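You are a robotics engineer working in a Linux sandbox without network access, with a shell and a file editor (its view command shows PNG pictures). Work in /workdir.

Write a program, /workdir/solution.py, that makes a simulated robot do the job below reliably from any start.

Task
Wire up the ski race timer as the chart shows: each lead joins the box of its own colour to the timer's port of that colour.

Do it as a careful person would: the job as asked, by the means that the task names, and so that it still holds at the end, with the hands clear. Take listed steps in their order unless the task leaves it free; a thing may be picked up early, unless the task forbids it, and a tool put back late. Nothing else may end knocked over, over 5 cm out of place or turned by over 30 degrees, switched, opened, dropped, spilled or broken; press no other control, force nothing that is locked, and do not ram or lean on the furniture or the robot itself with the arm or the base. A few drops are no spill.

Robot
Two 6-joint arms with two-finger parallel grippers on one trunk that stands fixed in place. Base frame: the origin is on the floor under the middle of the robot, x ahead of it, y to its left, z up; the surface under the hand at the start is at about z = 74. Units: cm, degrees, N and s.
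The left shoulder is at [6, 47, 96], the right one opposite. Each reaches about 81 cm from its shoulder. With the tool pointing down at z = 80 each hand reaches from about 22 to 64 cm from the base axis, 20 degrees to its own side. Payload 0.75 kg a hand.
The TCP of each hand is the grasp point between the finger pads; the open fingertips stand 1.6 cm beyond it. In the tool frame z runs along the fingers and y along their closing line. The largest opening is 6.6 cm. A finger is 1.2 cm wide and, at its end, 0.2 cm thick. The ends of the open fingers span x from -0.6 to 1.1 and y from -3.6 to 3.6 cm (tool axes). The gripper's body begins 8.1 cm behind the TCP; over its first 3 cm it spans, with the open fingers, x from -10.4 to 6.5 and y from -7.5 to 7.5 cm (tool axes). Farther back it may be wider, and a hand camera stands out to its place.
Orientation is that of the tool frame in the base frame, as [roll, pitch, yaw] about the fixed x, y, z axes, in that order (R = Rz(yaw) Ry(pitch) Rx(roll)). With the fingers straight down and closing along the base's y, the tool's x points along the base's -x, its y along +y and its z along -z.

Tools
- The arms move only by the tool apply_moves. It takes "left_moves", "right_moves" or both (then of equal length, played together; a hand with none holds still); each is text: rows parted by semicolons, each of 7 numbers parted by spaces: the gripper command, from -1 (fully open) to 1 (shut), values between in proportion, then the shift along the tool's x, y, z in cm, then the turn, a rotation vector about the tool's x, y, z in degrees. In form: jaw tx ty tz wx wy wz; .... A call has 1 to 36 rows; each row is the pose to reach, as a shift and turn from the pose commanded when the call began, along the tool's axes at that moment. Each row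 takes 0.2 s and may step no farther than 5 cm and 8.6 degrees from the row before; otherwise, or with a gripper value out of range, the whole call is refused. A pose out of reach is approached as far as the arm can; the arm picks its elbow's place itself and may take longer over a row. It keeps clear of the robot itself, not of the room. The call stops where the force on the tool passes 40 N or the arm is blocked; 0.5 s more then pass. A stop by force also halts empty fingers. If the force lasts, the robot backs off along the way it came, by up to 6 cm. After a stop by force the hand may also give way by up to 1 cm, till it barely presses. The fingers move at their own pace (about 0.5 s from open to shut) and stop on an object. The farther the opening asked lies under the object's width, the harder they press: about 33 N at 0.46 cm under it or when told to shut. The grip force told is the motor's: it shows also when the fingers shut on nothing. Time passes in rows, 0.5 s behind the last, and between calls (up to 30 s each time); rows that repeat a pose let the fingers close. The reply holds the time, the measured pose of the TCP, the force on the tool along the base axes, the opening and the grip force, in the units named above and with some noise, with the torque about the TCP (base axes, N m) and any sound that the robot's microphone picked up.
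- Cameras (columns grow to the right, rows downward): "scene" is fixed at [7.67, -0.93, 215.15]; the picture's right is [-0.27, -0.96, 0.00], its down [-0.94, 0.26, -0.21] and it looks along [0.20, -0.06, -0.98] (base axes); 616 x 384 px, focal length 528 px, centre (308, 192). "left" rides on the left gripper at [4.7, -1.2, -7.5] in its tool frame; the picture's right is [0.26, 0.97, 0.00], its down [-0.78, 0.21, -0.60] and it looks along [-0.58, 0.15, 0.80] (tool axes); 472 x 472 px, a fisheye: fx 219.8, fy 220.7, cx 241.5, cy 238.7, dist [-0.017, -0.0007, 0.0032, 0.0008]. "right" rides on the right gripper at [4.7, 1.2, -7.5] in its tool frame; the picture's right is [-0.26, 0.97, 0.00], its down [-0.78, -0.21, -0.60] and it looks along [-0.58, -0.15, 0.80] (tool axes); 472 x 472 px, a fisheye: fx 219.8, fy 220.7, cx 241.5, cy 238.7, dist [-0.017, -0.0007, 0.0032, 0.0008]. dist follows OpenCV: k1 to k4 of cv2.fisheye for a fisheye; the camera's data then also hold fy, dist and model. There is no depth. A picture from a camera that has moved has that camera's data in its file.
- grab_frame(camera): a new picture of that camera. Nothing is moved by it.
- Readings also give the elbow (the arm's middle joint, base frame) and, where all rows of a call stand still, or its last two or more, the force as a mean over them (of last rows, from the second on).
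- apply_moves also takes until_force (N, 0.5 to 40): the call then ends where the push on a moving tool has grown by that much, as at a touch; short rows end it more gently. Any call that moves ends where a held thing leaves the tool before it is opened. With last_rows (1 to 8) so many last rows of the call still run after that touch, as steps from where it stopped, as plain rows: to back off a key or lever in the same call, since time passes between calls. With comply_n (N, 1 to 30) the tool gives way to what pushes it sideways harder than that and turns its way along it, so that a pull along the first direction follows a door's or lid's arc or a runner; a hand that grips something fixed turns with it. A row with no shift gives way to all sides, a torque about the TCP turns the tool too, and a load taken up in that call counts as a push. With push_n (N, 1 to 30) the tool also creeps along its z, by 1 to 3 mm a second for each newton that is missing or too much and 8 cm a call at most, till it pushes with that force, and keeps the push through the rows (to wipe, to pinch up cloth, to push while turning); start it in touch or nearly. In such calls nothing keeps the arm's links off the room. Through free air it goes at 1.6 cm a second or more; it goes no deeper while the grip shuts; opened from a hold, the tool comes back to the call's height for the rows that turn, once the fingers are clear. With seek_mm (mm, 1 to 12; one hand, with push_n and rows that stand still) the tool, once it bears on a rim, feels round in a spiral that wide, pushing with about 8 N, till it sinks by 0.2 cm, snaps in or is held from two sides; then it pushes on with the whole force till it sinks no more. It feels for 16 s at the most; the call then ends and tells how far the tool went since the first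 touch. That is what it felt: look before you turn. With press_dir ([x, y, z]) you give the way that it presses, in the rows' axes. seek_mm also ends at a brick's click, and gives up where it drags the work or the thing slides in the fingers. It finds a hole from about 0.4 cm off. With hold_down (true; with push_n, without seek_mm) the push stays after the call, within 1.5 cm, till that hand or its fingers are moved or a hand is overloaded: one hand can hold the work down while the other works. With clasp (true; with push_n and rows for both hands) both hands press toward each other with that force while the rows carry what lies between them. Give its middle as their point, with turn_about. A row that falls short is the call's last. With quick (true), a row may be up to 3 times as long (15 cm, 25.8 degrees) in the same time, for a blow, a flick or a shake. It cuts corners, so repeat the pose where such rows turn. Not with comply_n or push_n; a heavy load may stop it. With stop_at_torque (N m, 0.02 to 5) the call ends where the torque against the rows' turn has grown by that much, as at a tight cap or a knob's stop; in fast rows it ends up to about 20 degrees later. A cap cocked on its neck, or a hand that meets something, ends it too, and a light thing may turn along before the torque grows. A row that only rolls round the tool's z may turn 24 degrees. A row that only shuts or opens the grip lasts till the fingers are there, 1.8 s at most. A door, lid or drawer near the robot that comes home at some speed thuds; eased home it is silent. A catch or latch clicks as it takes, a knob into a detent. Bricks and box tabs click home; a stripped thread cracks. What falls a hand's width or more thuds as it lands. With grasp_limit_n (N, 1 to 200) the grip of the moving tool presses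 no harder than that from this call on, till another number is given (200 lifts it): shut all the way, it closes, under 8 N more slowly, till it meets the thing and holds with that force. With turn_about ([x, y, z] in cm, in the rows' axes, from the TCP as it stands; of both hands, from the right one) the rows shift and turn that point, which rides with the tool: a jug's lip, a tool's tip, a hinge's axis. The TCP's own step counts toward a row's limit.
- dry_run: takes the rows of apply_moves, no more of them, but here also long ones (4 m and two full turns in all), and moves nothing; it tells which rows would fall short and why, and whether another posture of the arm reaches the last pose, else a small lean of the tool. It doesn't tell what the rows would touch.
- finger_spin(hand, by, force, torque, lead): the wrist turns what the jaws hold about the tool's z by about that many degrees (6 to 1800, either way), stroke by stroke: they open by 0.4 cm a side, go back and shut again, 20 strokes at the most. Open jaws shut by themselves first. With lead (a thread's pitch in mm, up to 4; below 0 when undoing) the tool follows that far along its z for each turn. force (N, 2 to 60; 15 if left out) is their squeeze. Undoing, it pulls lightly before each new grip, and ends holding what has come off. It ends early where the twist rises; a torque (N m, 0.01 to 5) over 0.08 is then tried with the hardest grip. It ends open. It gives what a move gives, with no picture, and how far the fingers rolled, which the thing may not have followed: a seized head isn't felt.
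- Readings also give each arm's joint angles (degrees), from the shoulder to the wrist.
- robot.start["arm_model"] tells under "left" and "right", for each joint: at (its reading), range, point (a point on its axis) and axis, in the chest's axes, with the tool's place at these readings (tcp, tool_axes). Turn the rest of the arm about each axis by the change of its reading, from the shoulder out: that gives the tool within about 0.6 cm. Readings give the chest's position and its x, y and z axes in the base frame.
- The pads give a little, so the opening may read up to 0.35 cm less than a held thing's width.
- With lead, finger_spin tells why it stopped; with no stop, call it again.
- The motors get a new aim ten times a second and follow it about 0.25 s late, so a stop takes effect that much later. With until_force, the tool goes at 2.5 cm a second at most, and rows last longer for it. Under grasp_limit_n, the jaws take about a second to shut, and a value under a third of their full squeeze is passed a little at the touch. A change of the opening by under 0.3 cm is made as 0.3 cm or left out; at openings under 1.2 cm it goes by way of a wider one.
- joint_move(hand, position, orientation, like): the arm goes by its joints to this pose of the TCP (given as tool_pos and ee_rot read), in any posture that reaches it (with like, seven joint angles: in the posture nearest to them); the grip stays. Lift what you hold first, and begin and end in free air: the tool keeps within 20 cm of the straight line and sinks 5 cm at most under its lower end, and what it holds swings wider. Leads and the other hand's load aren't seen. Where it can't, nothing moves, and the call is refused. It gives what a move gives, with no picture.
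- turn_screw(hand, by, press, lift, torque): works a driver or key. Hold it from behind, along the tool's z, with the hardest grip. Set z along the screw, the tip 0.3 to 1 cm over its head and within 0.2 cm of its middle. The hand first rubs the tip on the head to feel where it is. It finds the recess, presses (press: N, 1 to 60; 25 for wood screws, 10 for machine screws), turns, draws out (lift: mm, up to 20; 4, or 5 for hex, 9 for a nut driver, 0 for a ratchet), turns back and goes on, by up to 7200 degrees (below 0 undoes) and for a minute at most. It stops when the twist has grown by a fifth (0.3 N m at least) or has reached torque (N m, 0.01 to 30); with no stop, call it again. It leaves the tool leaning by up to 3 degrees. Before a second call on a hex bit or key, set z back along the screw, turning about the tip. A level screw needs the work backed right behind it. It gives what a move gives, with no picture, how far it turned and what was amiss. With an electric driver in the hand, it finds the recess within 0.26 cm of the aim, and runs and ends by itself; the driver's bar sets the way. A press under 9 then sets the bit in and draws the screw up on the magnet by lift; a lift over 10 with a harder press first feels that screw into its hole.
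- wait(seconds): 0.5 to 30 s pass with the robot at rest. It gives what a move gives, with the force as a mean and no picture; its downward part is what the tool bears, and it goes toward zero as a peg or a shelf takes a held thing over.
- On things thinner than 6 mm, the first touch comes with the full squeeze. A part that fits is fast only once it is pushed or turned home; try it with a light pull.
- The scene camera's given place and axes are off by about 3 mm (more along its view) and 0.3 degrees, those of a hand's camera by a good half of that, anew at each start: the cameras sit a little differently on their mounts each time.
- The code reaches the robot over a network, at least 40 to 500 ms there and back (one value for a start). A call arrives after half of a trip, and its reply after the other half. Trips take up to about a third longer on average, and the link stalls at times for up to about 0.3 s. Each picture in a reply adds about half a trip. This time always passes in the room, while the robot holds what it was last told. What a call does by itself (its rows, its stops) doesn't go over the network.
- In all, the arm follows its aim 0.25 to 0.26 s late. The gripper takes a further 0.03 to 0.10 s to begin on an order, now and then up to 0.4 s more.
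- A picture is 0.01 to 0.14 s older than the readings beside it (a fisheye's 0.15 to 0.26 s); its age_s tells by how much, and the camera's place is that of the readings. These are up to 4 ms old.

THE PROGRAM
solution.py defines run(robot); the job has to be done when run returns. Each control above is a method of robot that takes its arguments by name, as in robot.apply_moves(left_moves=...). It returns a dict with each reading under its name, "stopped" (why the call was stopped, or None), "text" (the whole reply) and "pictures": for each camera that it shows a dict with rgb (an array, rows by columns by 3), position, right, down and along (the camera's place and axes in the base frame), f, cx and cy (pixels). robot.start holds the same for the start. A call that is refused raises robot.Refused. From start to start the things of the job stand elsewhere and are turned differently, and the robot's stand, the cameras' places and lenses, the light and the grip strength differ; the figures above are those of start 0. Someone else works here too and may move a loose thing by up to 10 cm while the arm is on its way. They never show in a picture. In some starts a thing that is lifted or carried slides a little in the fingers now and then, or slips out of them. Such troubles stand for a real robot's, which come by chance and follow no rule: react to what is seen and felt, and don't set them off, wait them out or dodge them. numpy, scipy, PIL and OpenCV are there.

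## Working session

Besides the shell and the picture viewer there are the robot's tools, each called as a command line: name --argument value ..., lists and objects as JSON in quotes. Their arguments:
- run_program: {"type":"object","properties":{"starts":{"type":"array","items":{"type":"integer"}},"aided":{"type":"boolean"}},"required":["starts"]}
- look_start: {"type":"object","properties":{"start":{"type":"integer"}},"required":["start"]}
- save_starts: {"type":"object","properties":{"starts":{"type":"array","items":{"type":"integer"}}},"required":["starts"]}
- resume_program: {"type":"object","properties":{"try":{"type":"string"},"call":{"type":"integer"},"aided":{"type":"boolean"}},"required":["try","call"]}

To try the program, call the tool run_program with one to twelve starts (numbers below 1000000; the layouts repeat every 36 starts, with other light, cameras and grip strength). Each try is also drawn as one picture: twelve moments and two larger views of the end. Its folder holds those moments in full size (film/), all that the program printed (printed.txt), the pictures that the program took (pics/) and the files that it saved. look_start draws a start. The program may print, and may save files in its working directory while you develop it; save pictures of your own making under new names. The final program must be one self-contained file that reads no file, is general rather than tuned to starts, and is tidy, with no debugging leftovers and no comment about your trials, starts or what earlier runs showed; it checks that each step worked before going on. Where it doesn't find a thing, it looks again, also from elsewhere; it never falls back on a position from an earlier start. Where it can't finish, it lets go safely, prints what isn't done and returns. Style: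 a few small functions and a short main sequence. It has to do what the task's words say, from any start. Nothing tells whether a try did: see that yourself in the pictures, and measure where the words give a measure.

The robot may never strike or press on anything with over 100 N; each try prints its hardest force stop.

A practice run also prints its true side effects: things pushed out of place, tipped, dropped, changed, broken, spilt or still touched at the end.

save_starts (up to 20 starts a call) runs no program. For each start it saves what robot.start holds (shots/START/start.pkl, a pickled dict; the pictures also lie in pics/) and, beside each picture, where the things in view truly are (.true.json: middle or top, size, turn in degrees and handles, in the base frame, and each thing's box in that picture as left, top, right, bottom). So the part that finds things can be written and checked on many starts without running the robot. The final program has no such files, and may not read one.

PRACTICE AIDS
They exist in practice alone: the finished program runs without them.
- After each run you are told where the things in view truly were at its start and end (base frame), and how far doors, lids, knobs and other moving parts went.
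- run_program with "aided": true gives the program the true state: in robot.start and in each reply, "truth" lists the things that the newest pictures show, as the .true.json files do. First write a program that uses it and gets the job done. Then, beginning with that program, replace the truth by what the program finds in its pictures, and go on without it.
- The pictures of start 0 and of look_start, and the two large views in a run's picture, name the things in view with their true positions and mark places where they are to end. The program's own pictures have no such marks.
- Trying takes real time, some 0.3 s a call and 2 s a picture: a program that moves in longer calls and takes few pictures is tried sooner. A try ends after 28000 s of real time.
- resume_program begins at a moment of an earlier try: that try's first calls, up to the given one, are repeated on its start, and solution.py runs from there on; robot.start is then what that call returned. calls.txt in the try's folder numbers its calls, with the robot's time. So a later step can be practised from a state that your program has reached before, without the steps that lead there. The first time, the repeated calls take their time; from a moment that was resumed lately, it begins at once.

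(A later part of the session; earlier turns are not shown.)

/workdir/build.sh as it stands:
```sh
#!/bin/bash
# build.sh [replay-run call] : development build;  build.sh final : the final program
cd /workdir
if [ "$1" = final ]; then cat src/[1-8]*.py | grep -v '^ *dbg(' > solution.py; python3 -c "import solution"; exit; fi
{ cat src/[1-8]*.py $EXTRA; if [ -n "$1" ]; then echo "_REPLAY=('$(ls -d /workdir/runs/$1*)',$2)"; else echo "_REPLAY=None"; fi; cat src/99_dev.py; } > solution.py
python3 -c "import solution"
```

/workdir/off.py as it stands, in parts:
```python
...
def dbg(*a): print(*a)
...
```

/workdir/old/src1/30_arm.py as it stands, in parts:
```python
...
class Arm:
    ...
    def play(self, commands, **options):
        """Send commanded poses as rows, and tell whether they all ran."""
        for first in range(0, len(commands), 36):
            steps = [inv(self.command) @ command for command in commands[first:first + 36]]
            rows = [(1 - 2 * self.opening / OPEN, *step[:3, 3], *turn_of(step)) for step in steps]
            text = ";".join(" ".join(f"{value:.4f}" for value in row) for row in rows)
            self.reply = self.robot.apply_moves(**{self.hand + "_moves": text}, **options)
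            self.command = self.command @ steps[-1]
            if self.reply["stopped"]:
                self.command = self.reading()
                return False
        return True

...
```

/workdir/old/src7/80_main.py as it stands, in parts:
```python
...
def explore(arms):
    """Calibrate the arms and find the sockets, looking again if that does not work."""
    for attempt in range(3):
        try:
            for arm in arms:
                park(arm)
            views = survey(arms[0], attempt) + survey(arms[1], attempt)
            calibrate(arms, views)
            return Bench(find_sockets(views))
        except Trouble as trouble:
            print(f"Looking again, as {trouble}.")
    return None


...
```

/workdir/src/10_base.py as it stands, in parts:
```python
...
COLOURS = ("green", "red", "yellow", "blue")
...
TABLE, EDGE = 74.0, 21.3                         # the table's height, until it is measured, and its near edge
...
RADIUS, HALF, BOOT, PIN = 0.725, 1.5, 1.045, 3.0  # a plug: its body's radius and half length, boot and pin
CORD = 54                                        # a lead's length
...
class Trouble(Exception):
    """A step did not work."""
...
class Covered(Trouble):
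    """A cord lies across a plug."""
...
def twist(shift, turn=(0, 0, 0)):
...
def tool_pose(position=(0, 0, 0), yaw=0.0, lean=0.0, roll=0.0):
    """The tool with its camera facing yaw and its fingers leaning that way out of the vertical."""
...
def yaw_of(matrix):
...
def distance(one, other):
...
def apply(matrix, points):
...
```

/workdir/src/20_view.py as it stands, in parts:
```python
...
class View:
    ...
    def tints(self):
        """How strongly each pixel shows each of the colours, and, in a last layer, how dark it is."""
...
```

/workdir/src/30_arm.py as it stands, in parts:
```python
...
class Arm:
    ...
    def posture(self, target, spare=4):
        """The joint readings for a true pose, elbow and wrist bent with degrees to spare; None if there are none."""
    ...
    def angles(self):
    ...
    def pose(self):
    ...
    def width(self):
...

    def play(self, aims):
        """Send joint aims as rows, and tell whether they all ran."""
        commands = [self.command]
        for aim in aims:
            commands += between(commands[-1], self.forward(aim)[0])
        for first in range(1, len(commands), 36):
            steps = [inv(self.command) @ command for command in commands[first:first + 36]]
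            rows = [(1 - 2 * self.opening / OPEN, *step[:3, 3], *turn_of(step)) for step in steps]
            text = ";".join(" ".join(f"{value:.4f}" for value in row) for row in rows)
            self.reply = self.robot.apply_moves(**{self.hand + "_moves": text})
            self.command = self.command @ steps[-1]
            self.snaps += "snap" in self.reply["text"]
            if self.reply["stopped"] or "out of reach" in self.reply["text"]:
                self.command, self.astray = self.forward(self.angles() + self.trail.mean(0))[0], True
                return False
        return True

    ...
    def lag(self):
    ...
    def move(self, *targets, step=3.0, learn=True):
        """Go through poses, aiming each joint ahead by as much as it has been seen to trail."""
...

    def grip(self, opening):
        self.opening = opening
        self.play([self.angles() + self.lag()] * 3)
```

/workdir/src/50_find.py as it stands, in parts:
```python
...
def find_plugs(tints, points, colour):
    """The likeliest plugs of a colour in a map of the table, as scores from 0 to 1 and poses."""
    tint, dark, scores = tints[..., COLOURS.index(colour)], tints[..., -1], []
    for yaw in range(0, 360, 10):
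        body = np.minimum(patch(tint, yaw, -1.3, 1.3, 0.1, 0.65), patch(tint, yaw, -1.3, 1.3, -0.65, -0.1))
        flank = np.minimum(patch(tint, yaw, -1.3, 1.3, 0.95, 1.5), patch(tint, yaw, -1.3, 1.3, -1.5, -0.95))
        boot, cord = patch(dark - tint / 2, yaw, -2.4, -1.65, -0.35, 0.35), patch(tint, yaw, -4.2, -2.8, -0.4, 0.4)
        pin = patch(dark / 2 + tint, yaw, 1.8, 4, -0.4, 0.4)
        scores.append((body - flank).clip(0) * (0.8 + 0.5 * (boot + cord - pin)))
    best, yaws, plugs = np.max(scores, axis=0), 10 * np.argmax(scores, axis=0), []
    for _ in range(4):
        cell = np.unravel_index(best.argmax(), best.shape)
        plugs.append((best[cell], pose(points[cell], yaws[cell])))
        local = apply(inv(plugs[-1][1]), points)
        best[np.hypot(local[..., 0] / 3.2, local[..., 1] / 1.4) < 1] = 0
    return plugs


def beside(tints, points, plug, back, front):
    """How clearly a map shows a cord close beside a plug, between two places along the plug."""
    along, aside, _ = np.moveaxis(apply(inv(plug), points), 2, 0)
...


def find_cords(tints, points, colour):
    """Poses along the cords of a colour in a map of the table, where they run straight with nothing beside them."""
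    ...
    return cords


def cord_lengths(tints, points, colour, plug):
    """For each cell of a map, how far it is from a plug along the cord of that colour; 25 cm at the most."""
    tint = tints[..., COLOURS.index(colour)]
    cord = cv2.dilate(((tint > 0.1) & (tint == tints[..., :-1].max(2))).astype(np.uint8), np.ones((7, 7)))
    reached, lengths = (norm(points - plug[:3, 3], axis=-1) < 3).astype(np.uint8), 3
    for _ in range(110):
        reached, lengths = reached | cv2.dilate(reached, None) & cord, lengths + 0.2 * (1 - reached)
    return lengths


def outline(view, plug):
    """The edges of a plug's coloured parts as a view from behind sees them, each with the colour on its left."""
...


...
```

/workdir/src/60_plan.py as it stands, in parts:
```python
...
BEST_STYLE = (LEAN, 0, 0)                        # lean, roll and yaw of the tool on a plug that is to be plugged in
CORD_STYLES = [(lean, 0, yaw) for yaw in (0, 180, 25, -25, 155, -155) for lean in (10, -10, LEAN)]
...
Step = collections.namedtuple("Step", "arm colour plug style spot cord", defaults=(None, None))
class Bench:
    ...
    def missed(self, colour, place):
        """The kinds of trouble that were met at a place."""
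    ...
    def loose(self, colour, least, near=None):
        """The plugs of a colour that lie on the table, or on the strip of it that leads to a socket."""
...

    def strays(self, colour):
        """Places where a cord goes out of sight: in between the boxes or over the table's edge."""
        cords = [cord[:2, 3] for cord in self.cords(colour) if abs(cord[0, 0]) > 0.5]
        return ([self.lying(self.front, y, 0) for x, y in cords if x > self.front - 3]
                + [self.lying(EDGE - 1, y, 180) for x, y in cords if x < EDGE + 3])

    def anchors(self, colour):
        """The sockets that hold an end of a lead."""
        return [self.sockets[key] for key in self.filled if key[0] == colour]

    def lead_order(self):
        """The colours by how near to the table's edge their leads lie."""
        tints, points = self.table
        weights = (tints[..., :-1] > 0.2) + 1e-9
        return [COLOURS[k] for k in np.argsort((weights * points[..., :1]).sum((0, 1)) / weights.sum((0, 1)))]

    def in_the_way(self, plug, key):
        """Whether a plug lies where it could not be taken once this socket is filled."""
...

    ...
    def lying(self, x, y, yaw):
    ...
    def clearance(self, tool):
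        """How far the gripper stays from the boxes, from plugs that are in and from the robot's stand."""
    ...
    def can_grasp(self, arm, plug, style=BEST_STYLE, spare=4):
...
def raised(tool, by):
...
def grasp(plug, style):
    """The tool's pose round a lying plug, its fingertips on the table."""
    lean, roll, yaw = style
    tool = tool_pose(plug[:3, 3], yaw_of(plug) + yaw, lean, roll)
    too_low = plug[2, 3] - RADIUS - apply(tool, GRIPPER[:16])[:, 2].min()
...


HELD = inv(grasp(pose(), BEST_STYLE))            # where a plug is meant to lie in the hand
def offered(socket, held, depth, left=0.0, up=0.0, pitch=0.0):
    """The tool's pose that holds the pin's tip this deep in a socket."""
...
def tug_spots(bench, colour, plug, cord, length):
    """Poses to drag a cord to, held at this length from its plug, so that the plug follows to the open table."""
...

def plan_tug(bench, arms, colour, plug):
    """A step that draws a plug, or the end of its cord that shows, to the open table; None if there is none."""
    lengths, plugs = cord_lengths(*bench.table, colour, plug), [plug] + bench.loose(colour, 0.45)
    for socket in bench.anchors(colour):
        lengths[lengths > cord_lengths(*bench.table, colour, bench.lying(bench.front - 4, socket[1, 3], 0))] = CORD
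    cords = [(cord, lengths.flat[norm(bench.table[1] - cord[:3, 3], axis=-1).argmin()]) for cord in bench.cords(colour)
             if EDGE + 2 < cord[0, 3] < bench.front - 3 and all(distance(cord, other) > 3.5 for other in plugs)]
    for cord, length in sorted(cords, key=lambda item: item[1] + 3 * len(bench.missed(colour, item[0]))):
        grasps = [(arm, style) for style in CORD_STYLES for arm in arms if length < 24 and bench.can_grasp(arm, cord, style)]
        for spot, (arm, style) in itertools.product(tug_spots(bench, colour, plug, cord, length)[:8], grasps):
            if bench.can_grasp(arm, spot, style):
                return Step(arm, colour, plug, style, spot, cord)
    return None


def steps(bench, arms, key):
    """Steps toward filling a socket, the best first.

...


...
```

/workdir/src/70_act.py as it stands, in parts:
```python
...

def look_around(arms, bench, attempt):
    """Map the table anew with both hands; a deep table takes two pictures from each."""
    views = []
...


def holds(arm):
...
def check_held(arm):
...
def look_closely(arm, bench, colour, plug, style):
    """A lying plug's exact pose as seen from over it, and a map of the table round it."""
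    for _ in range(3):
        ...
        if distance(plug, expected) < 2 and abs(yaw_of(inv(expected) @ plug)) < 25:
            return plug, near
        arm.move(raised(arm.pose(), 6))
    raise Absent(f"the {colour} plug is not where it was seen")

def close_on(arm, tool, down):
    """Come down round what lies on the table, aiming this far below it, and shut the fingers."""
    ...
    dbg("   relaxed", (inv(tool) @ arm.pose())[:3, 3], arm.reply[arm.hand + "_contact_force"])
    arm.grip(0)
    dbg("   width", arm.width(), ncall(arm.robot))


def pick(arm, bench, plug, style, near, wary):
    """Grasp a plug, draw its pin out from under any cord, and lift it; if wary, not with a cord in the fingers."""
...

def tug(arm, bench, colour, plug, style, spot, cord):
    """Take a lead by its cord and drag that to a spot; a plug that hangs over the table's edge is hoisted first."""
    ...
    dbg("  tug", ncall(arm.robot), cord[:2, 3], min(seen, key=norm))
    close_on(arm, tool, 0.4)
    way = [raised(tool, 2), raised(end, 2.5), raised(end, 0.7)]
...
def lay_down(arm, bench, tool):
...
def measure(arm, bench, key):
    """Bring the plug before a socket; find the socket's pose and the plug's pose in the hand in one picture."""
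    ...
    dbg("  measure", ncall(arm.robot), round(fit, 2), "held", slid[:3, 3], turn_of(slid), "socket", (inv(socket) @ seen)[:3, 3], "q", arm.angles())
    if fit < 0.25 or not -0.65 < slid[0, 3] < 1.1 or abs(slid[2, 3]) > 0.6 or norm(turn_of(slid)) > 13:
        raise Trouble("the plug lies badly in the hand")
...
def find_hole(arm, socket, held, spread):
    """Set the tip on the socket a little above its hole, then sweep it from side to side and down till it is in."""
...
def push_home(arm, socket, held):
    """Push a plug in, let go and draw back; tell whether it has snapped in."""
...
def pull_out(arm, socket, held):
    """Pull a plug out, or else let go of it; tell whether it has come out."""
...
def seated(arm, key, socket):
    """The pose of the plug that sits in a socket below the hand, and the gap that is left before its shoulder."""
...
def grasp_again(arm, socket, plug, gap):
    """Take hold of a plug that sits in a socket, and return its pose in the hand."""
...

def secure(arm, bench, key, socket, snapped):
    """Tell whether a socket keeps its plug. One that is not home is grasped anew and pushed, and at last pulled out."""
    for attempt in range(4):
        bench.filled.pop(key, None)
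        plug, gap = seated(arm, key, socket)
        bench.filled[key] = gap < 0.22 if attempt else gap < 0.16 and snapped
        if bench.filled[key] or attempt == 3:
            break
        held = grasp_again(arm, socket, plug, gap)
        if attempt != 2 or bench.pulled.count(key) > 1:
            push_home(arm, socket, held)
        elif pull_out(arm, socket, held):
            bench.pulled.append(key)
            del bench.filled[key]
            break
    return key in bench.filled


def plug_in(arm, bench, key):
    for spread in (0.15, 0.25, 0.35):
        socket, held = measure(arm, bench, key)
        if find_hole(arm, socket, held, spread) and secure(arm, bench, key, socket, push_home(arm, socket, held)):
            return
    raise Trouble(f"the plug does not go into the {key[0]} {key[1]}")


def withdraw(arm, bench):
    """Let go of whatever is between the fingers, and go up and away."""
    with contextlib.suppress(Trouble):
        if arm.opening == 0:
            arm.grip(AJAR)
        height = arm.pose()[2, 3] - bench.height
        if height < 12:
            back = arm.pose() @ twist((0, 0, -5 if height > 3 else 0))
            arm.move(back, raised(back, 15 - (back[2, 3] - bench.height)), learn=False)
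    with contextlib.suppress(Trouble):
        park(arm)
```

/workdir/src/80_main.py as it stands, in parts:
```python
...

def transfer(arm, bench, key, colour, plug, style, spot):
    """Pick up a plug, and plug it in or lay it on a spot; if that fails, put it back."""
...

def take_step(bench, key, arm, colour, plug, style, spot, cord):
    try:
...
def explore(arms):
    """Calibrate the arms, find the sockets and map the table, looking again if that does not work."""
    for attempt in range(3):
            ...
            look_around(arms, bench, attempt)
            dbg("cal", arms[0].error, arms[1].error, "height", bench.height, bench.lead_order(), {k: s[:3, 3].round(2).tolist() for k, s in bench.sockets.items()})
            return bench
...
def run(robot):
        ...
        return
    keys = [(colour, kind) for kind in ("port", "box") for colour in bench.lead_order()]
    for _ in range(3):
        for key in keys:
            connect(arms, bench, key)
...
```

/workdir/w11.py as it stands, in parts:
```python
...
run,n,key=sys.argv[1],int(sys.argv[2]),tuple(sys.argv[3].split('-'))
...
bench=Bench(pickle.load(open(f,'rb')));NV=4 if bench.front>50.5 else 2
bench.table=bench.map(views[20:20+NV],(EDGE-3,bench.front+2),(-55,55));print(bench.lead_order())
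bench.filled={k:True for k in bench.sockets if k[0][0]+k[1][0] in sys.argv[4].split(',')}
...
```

View /workdir/v/a.png

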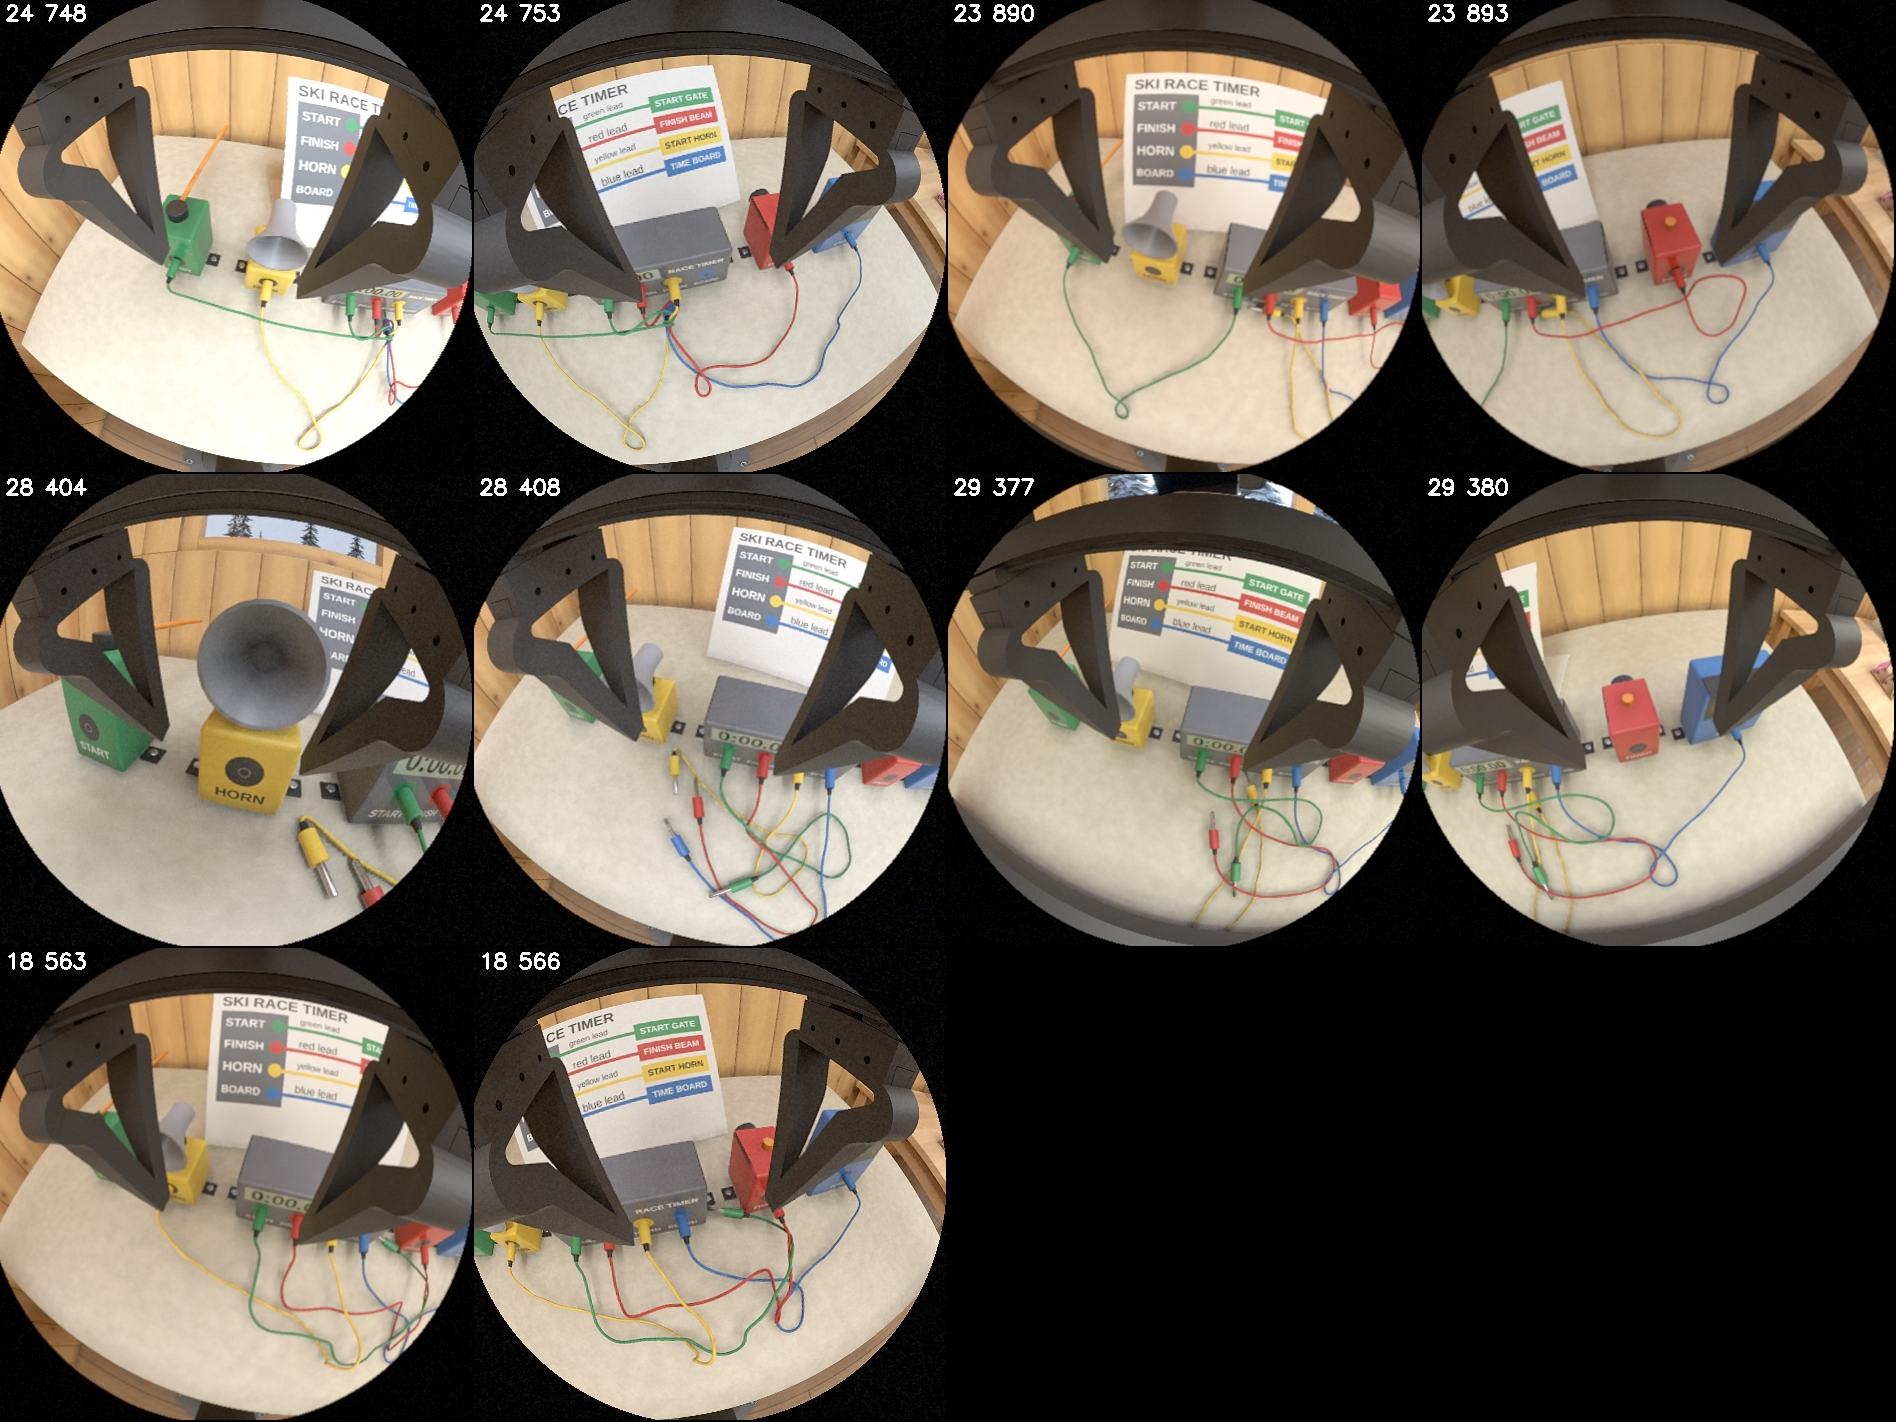

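```bash
cd /workdir && cp -r src old/src8 && python3 - <<'EOF'
p='src/30_arm.py';s=open(p).read()
s=s.replace('''    def play(self, aims):''','''    def play(self, aims, **options):''')
s=s.replace('''apply_moves(**{self.hand + "_moves": text})''','''apply_moves(**{self.hand + "_moves": text}, **options)''')
s=s.replace('''    def grip(self, opening):
        self.opening = opening
        self.play([self.angles() + self.lag()] * 3)
''','''    def grip(self, opening, squeeze=200):
        self.opening = opening
        self.play([self.angles() + self.lag()] * 3, grasp_limit_n=squeeze)
''')
open(p,'w').write(s)

p='src/50_find.py';s=open(p).read()
old=s[s.index('def cord_lengths'):s.index('def outline')]
new='''def cord_lengths(tints, points, colour, plug):
    """For each cell of a map, how far it is from a plug along the cord of that colour; off the cord, over CORD."""
    tint = tints[..., COLOURS.index(colour)]
    cord = cv2.dilate(((tint > 0.1) & (tint == tints[..., :-1].max(2))).astype(np.uint8), np.ones((7, 7)))
    reached, lengths = (norm(points - plug[:3, 3], axis=-1) < 3).astype(np.uint8), 3
    for _ in range(5 * CORD):
        reached, lengths = reached | cv2.dilate(reached, None) & cord, lengths + 0.2 * (1 - reached)
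    return lengths


'''
s=s.replace(old,new)
open(p,'w').write(s)

p='src/60_plan.py';s=open(p).read()
old=s[s.index('    def strays'):s.index('    def in_the_way')]
new='''    def strays(self, colour):
        """Places where a cord goes out of sight: in between the boxes, over the table's edge, or anywhere else."""
        cords = [cord[:2, 3] for cord in self.cords(colour) if abs(cord[0, 0]) > 0.5]
        ends = [self.table[1].reshape(-1, 3)[(lengths * (lengths < CORD)).argmax()] for lengths in self.from_anchors(colour)]
        return ([self.lying(self.front, y, 0) for x, y in cords if x > self.front - 3]
                + [self.lying(EDGE - 1, y, 180) for x, y in cords if x < EDGE + 3] + [pose(end) for end in ends])

    def anchors(self, colour):
        """The sockets that hold an end of a lead."""
        return [self.sockets[key] for key in self.filled if key[0] == colour]

    def from_anchors(self, colour):
        """For each of these sockets a map of the lengths of cord from there."""
        return [cord_lengths(*self.table, colour, self.lying(self.front - 4, socket[1, 3], 0)) for socket in self.anchors(colour)]

'''
s=s.replace(old,new)
old=s[s.index('def plan_tug'):s.index('def steps')]
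new='''def plan_tug(bench, arms, colour, plug):
    """A step that draws a plug, or the end of its cord that shows, to the open table; None if there is none."""
    lengths, plugs, cords = cord_lengths(*bench.table, colour, plug), [plug] + bench.loose(colour, 0.45), []
    costs = lengths + sum(12 * (lengths > others) for others in bench.from_anchors(colour))
    for cord in bench.cords(colour):
        cell = norm(bench.table[1] - cord[:3, 3], axis=-1).argmin()
        if EDGE + 2 < cord[0, 3] < bench.front - 3 and lengths.flat[cell] < 30 and min(distance(cord, p) for p in plugs) > 3.5:
            cords.append((costs.flat[cell] + 5 * len(bench.missed(colour, cord)), lengths.flat[cell], cord))
    for _, length, cord in sorted(cords, key=lambda item: item[0]):
        grasps = [(arm, style) for style in CORD_STYLES for arm in arms if bench.can_grasp(arm, cord, style)]
        for spot, (arm, style) in itertools.product(tug_spots(bench, colour, plug, cord, length)[:8], grasps):
            if bench.can_grasp(arm, spot, style):
                return Step(arm, colour, plug, style, spot, cord)
    return None


'''
s=s.replace(old,new)
open(p,'w').write(s)

p='src/70_act.py';s=open(p).read()
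s=s.replace('''def close_on(arm, tool, down):''','''def close_on(arm, tool, down, squeeze=200):''')
s=s.replace('''    arm.grip(0)
    dbg("   width"''','''    arm.grip(0, squeeze)
    dbg("   width"''')
s=s.replace("close_on(arm, tool, 0.4)","close_on(arm, tool, 0.4, squeeze=8)")
old=s[s.index('def pick('):s.index('def tug(')]
new='''def way_up(arm, bench, plug, style):
    """Poses that lift a lying plug tail first, as steeply as can be, so that a cord across its pin stays behind."""
    tip, hand = plug @ pose((HALF + PIN, 0, 0.4)), pose((-HALF - PIN, 0, 0)) @ inv(plug) @ grasp(plug, style)
    for steep in (55, 45, 35, 20):
        way = [tip @ pose(pitch=-part * steep) @ twist((-back, 0, 0)) @ hand for part, back in ((0.5, 0), (1, 0), (1, 5))]
        way.append(raised(way[-1], 9 - 9.5 * np.sin(np.radians(steep))))
        if all(bench.clearance(tool) > 0.8 and arm.posture(tool) is not None for tool in way):
            dbg("   tail first", steep)
            return way
    return [raised(grasp(plug, style), 7)]


def pick(arm, bench, plug, style, wary):
    """Grasp a plug and lift it; if wary, not with a cord in the fingers."""
    close_on(arm, grasp(plug, style), 0.15)
    check_held(arm)
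    if wary and arm.width() > 2 * RADIUS - 0.03:
        raise Covered("a cord is caught with the plug")
    try:
        arm.move(*way_up(arm, bench, plug, style), step=2, learn=False)
    except Trouble as trouble:
        raise Covered("the plug is held down") from trouble
    check_held(arm)


'''
s=s.replace(old,new)
s=s.replace('''"""A lying plug's exact pose as seen from over it, and a map of the table round it."""''','''"""A lying plug's exact pose as seen from over it."""''')
s=s.replace("            return plug, near\n","            return plug\n")
old=s[s.index('def secure'):s.index('def withdraw')]
new='''def secure(arm, bench, key, socket, snapped):
    """See that a socket's plug is home. One that is not is grasped anew and pushed, and at last pulled out."""
    for attempt in range(4):
        bench.filled.pop(key, None)
        plug, gap = seated(arm, key, socket)
        bench.filled[key] = gap < 0.2 if attempt else gap < 0.11 and snapped
        if bench.filled[key] or attempt == 3:
            return
        held = grasp_again(arm, socket, plug, gap)
        if attempt != 2 or bench.pulled.count(key) > 1:
            push_home(arm, socket, held)
        elif pull_out(arm, socket, held):
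            bench.pulled.append(key)
            del bench.filled[key]
            raise Trouble(f"something is in the way in the {key[0]} {key[1]}")


def plug_in(arm, bench, key):
    for spread in (0.15, 0.25, 0.35):
        socket, held = measure(arm, bench, key)
        if find_hole(arm, socket, held, spread):
            secure(arm, bench, key, socket, push_home(arm, socket, held))
            return
    raise Trouble(f"the plug does not go into the {key[0]} {key[1]}")


@contextlib.contextmanager
def or_lay_down(arm, bench, tool):
    """If what follows fails with a plug in the air, lay that down."""
    try:
        yield
    except Trouble:
        if holds(arm) and arm.pose()[2, 3] > bench.height + 2.5:
            lay_down(arm, bench, tool)
        raise


'''
s=s.replace(old,new)
open(p,'w').write(s)

p='src/50_find.py';s=open(p).read()
old=s[s.index('def beside'):s.index('def find_cords')]
s=s.replace(old,'');open(p,'w').write(s)

p='src/80_main.py';s=open(p).read()
old=s[s.index('def transfer'):s.index('def take_step')]
new='''# The yellow and blue leads, which lie in front, are tied to the timer before any lead is swept across the table.
ORDER = (("yellow", "port"), ("blue", "port"), ("blue", "box"), ("yellow", "box"),
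         ("green", "port"), ("green", "box"), ("red", "port"), ("red", "box"))


def transfer(arm, bench, key, colour, plug, style, spot):
    """Pick up a plug, and plug it in or lay it on a spot; if that fails, put it back."""
    wary = Covered not in bench.missed(colour, plug)
    plug = look_closely(arm, bench, colour, plug, style)
    with or_lay_down(arm, bench, grasp(plug, style)):
        pick(arm, bench, plug, style, wary)
        if spot is None:
            plug_in(arm, bench, key)
        else:
            lay_down(arm, bench, grasp(spot, style))
            bench.laid.append((colour, spot))


'''
s=s.replace(old,new)
s=s.replace('''    with contextlib.suppress(Trouble):
        over = offered(socket, HELD, PIN) @ twist((0, 0, -7))
        arm.move(raised(over, 6), over)
        if not secure(arm, bench, key, socket, bench.filled[key]):
            lay_down(arm, bench, grasp(bench.lying(bench.front - 14, socket[1, 3], 0), BEST_STYLE))
''','''    over, spot = offered(socket, HELD, PIN) @ twist((0, 0, -7)), bench.lying(bench.front - 15, socket[1, 3], 0)
    with contextlib.suppress(Trouble), or_lay_down(arm, bench, grasp(spot, BEST_STYLE)):
        arm.move(raised(over, 6), over)
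        secure(arm, bench, key, socket, bench.filled[key])
''')
s=s.replace('''            look_around(arms, bench, attempt)
            dbg("cal"''','''            dbg("cal"''').replace("bench.lead_order(), ","").replace("Calibrate the arms, find the sockets and map the table,","Calibrate the arms and find the sockets,")
s=s.replace('''    keys = [(colour, kind) for kind in ("port", "box") for colour in bench.lead_order()]
''','').replace("for key in keys","for key in ORDER")
open(p,'w').write(s)
EOF
sed -i 's/;print(bench.lead_order())//' w11.py; sed -i 's/^for c in COLOURS: print.*//' w11.py
(python3 w11.py 031_start23 894 yellow-box yp,bp,bb,gp,gb,rp,rb; python3 w11.py 031_start28 412 yellow-box yp,bp,gp,rp ; python3 w11.py 031_start24 756 blue-port yp,yb,bb,gp,gb,rp,rb) 2>&1 | grep -v '^ \|^None\|^quality\|Trace' > v/a.txt &
(python3 w11.py 031_start29 381 yellow-box yp,bp,bb,gp,rp;python3 w11.py 031_start18 567 green-box yp,bp,bb,gp,rp,rb,yb; python3 w11.py 030_start27 564 red-box yp,bp,yb,bb,gp,gb,rp) 2>&1 | grep -v '^ \|^None\|^quality\|Trace' >v/b.txt; wait; cat v/a.txt v/b.txt
```

```text
('right', 'yellow', [47.7, 0.6], (-10, 0, 0), ([24.9, -4.4], 30), array([34.9, -4.4])) 14.874833106994629
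('right', 'yellow', [46.9, 15.0], (10, 0, 0), ([28.8, -11.5], 0), array([35.3, -0.2])) 15.933010816574097
('right', 'blue', [52.9, -51.0], (10, 0, 0), ([30.6, -35.1], 120), array([ 41.9, -41.6])) 32.47292518615723
('left', 'yellow', [40.1, 4.0], (10, 0, 180), ([25.0, -2.7], 10), array([31.1,  0.8])) 10.008245468139648
('right', 'green', [40.5, -27.2], (-10, 0, 0), ([33.8, -11.5], 150), array([ 40.3, -22.8])) 7.012485980987549
('left', 'red', [42.9, 14.6], (30, 0, 25), ([30.0, 39.3], 0), array([36.5, 28. ])) 16.155438661575317
```

```bash
cd /workdir && ./build.sh
```

```text
(no output)
```

run_program --starts '[19,27]' --aided true

```text
start 19: the program ran to its end; ended at 1460 s after 731 calls; force stops 4, the hardest at 49 N; side effects: none; picture: runs/032_start19/film.png
truly, at the start (base frame, cm): green lead middle [37.4, -40.2, 74.3]; green jack plug middle [42.8, -24.1, 74.7], turned -26.0 degrees; green jack plug middle [47.1, -26.2, 74.7], turned -26.0 degrees; red lead middle [49.2, 5.6, 74.3]; red jack plug middle [42.8, -9.2, 74.7], turned 152.0 degrees; red jack plug middle [47.1, -11.5, 74.7], turned -28.0 degrees; yellow lead middle [28.7, -27.4, 74.2]; yellow jack plug middle [30.1, -10.4, 74.7], turned -14.0 degrees; yellow jack plug middle [34.8, -11.5, 74.7], turned -14.0 degrees; blue lead middle [37.3, 23.2, 74.3]; blue jack plug middle [34.3, 6.5, 74.7], turned -2.0 degrees; blue jack plug middle [39.1, 6.3, 74.7], turned -2.0 degrees
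truly, at the end (base frame, cm): green lead middle [41.0, 12.0, 75.7]; green jack plug middle [53.5, -2.2, 78.5], turned -89.0 degrees; green jack plug middle [53.5, 26.0, 78.5], turned -89.0 degrees; red lead middle [44.8, -17.3, 78.9]; red jack plug middle [53.5, -31.0, 78.5], turned -89.0 degrees; red jack plug middle [53.5, -7.4, 78.5], turned 92.0 degrees; yellow lead middle [44.0, -4.1, 77.6]; yellow jack plug middle [53.5, -12.6, 78.5], turned 90.0 degrees; yellow jack plug middle [53.5, 11.5, 78.5], turned -90.0 degrees; blue lead middle [40.0, -31.7, 76.5]; blue jack plug middle [53.5, -17.8, 78.5], turned -90.0 degrees; blue jack plug middle [53.5, -47.0, 78.5], turned 96.0 degrees
All four leads are plugged in.

start 27: the program ran to its end; ended at 2075 s after 868 calls; force stops 11, the hardest at 40 N; side effects: none; picture: runs/032_start27/film.png
truly, at the start (base frame, cm): green lead middle [32.8, -27.7, 74.3]; green jack plug middle [31.5, -10.6, 74.7], turned -3.0 degrees; green jack plug middle [36.5, -11.1, 74.7], turned -180.0 degrees; red lead middle [38.6, 33.5, 74.3]; red jack plug middle [35.7, 16.7, 74.7], turned 178.0 degrees; red jack plug middle [40.6, 16.6, 74.7], turned -1.0 degrees; yellow lead middle [37.6, -16.5, 74.3]; yellow jack plug middle [33.9, -0.4, 74.7], turned 177.0 degrees; yellow jack plug middle [38.5, 0.8, 74.7], turned -175.0 degrees; blue lead middle [26.0, 26.3, 74.3]; blue jack plug middle [24.4, 9.3, 74.7], turned 3.0 degrees; blue jack plug middle [29.2, 9.6, 74.7], turned 3.0 degrees
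truly, at the end (base frame, cm): green lead middle [33.1, 21.4, 76.5]; green jack plug middle [43.5, 12.8, 78.5], turned -89.0 degrees; green jack plug middle [43.5, 41.0, 78.5], turned 90.0 degrees; red lead middle [33.1, 0.7, 76.5]; red jack plug middle [43.5, 7.6, 78.5], turned -90.0 degrees; red jack plug middle [43.5, -16.0, 78.5], turned -90.0 degrees; yellow lead middle [28.5, 12.3, 76.1]; yellow jack plug middle [43.5, 26.5, 78.5], turned -89.0 degrees; yellow jack plug middle [43.5, 2.4, 78.5], turned -89.0 degrees; blue lead middle [31.5, -17.7, 75.6]; blue jack plug middle [43.5, -2.8, 78.5], turned 91.0 degrees; blue jack plug middle [43.5, -32.0, 78.5], turned 90.0 degrees
All four leads are plugged in.
```

```bash
cd /workdir && cat > sum.sh <<'EOF'
#!/bin/bash
# sum.sh RUN : one digest per start
for f in runs/$1*/dbg.txt; do echo "== ${f:5:12} $(grep 'real time' $f)"; awk '/^##/{gsub(/[^a-z]/,"",$2);gsub(/[^a-z]/,"",$3);k=substr($2,1,1) substr($3,1,1); if(k!=last){printf " | %s:",k;last=k}} /  plan/{printf " %s", ($0~/TUG/)?"T":(($0~/None/)?"P":"r")} /tail first/{printf "%s",$3} /seated/{printf " s%s",$4} /TROUBLE/{m=$0; c=(m~/badly/)?"BAD":(m~/holds no/)?"NONE":(m~/where it was seen/)?"ABS":(m~/can be grasped/)?"NOPLAN":(m~/caught/)?"CORD":(m~/held down/)?"HELD":(m~/get to/)?"GOAL":(m~/cannot reach/)?"REACH":(m~/in the way/)?"TRAP":(m~/as it lies/)?"LIES":(m~/no plug in/)?"EMPTY":"OTHER"; printf "[%s@%s]",c,$NF} /Traceback/{printf " CRASH"} END{print ""}' $f; done
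EOF
chmod +x sum.sh; ./sum.sh 032; grep -h "measure" runs/032*/dbg.txt | grep held | sed 's/socket.*//' | cut -c1-90
```

```text
== 032_start19/ real time 2619 calls 731
 | yp: r35 r45 P55 s2.98 | bp: r55 P55 s3.01 | bb: P s2.99 | yb: r55 P20 s2.95 | gp: P55 s3.01 | gb: r20 P55 s3.01 | rp: r55 P55 s3.0 | rb: r55[GOAL@543] r[CORD@565] r55[NONE@589] r20 P45 s2.94 s2.1 s2.97 s2.97 s2.85 s2.94 s2.95 s2.95 s3.01 s2.96 s2.89
== 032_start27/ real time 3715 calls 868
 | yp: r20 P35 s3.03 | bp: r55 P45[BAD@158] r20 r P20 s3.05 | bb: r45 P20 s3.04 | yb: r35 P55 s3.01 | gp: r55 P55 s2.94 | gb: T P35 s2.99 | rp: r45 P35[BAD@531] P35 s3.0 | rb: T T[GOAL@610] T T[GOAL@650] T r20 P20[BAD@716] r[NONE@734] r45 P45 s3.13 s2.97 s2.99 s3.01 s2.86 s2.99 s2.87 s3.01 s3.11 s2.98 s3.05
  measure 119 0.47 held [-0.29  0.03  0.01] [ 0.   -1.53  0.27] 
  measure 190 0.43 held [ 0.15  0.   -0.02] [-0.01 -4.79 -0.15] 
  measure 233 0.39 held [-0.29 -0.05 -0.25] [-0.    0.17  0.09] 
  measure 303 0.42 held [-0.22  0.16 -0.14] [-0.03 -4.45 -0.69] 
  measure 346 0.45 held [-0.38 -0.   -0.15] [-0.01 -1.8  -0.79] 
  measure 418 0.41 held [-0.1   0.19  0.05] [ 0.    2.13 -0.2 ] 
  measure 492 0.42 held [ 0.1  -0.    0.19] [-0.    3.38  0.03] 
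  measure 638 0.42 held [-0.1  -0.01 -0.05] [ 0.01 -1.97  0.5 ] 
  measure 84 0.43 held [-0.31 -0.08  0.06] [ 0.   -0.6   0.17] 
  measure 152 0.43 held [-0.67  0.08  0.1 ] [ 0.02  5.08 -0.47] 
  measure 220 0.42 held [-0.19  0.07 -0.04] [-0.02 -2.93 -0.62] 
  measure 281 0.39 held [-0.12 -0.12 -0.01] [ 0.01 -2.14  0.33] 
  measure 342 0.43 held [-0.29  0.06  0.13] [ 0.    0.54 -0.52] 
  measure 402 0.42 held [-0.31  0.08  0.11] [-0.02  5.24  0.5 ] 
  measure 463 0.44 held [-0.59  0.08 -0.11] [-0.01 -2.31 -0.46] 
  measure 525 0.41 held [-0.79  0.05  0.03] [ 0.04  6.73 -0.63] 
  measure 550 0.41 held [-0.65  0.08  0.13] [ 0.04  7.07 -0.58] 
  measure 710 0.38 held [ 0.07 -0.12  0.29] [ -0.1  -14.08  -0.8 ] 
  measure 775 0.44 held [-0.28 -0.12 -0.08] [-0.   -1.11 -0.33] 
```

```bash
cd /workdir; for r in 030_start27 031_start27 032_start27 030_start19 031_start19 032_start19; do echo -n "$r: "; grep -h "measure.*held" runs/$r/dbg.txt | sed 's/.*held \[//; s/socket.*//; s/[][]/ /g' | awk '{printf "%.1f/%.0f ", $1,$5}'; echo; done; grep -h "real time" runs/031*/dbg.txt | tr '\n' ';'; grep -A14 "close look 5[01][0-9]" runs/032_start27/dbg.txt | cut -c1-150 | head -30
```

```text
030_start27: -0.3/-0 -0.3/2 -0.1/-1 -0.3/-6 -0.2/2 -0.0/-1 -0.9/8 -1.0/15 -0.3/2 
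031_start27: -0.5/6 -0.8/21 -0.5/4 -0.4/6 -0.4/-2 -0.2/-1 -1.3/-1 -0.3/7 -0.2/-0 0.0/-2 -0.1/-1 0.0/-11 
032_start27: -0.3/-1 -0.7/5 -0.2/-3 -0.1/-2 -0.3/1 -0.3/5 -0.6/-2 -0.8/7 -0.7/7 0.1/-14 -0.3/-1 
030_start19: -0.5/-1 0.2/-2 0.2/-3 0.2/-4 -0.4/-1 -0.7/-0 -0.2/4 -0.1/-2 0.1/-2 -0.0/-3 
031_start19: -0.2/-1 0.1/-2 -0.2/-2 -0.1/-10 0.2/-9 0.0/-2 0.1/-2 -0.5/-1 -0.2/12 
032_start19: -0.3/-2 0.1/-5 -0.3/0 -0.2/-4 -0.4/-2 -0.1/2 0.1/3 -0.1/-2 
real time 3036 calls 772;real time 3073 calls 834;real time 4049 calls 908;real time 3066 calls 809;real time 2324 calls 576;real time 3526 calls 958;real time 3187 calls 942;real time 2982 calls 828;real time 4069 calls 979;real time 5960 calls 1365;real time 3148 calls 809;real time 3550 calls 848;  close look 515 1.41 0.51 [31.5  -1.6  74.69] [31.53 -1.87 74.66] -80 -78 pitch -3.3
   descend 3.5 [ 0.   -0.14  0.06]
   descend 2.4 [ 0.18 -0.19  0.13]
   descend 1.7 [ 0.11 -0.18  0.07]
   down [-0.21  0.21  0.03] [-5.3, 8.2, 6.2]
   relaxed [-0.3   0.25  0.05] [-0.1, 0.4, 1.2]
   width 1.33 522
   tail first 35
  measure 525 0.41 held [-0.79  0.05  0.03] [ 0.04  6.73 -0.63] socket [ 0.    0.   -0.03] q [ 63.    30.5   96.1  -22.49  46.87  79.74]
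  TROUBLE the plug lies badly in the hand 531
## ('red', 'port') 537 [(1.03, 31.3, -1.4, -80), (0.79, 42.1, 11.6, -110), (0.23, 30.5, 2.8, 100), (0.17, 33.1, 11.8, 80)] ['left', 'right']
  plan left red [31.3 -1.4] (30, 0, 0) None 
  close look 539 1.35 0.51 [31.3  -1.4  74.69] [31.39 -1.67 74.63] -80 -75 pitch -3.2
   descend 3.5 [0.17 0.19 0.04]
   descend 2.4 [ 0.03 -0.08 -0.04]
```

```bash
cd /workdir && grep -h "measure.*held" runs/03[012]*/dbg.txt runs/029*/dbg.txt | sed 's/.*held \[//; s/socket.*//; s/[][]/ /g' | python3 -c "
import sys,numpy as np
np.set_printoptions(precision=2,suppress=True)
a=np.loadtxt(sys.stdin);print(len(a));print(np.percentile(a,[1,5,25,50,75,95,99],axis=0))"; sed -n 1,400p runs/032_start27/calls.txt | awk 'NR%40==1' | cut -c1-100
```

```text
333
[[ -1.01  -0.12  -0.6   -0.1  -16.23  -1.56]
 [ -0.57  -0.09  -0.34  -0.04  -7.3   -0.91]
 [ -0.31  -0.04  -0.13  -0.01  -1.95  -0.49]
 [ -0.15   0.03  -0.05   0.    -1.3   -0.15]
 [  0.     0.1    0.03   0.     0.54   0.17]
 [  0.21   0.2    0.18   0.04   6.84   0.7 ]
 [  0.43   0.24   0.6    0.11  12.09   1.45]]
1 1.7 s joint_move
41 73.8 s grab_frame
81 191.3 s apply_moves
121 290.8 s apply_moves
161 402.0 s apply_moves
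201 502.8 s apply_moves
241 596.0 s apply_moves
281 693.6 s grab_frame
321 780.9 s apply_moves
361 869.3 s apply_moves
```

```bash
cd /workdir && python3 - <<'EOF'
p='src/60_plan.py';s=open(p).read()
s=s.replace('''    """The tool's pose round a lying plug, its fingertips on the table."""
    lean, roll, yaw = style
    tool = tool_pose(plug[:3, 3], yaw_of(plug) + yaw, lean, roll)''','''    """The tool's pose round a lying plug, a little behind its middle, with the fingertips on the table."""
    lean, roll, yaw = style
    tool = tool_pose(apply(plug, (-0.25, 0, 0)), yaw_of(plug) + yaw, lean, roll)''')
open(p,'w').write(s)
p='src/70_act.py';s=open(p).read()
s=s.replace("not -0.65 < slid[0, 3] < 1.1 or","abs(slid[0, 3]) > 0.9 or")
open(p,'w').write(s)
EOF
./build.sh
```

```text
(no output)
```

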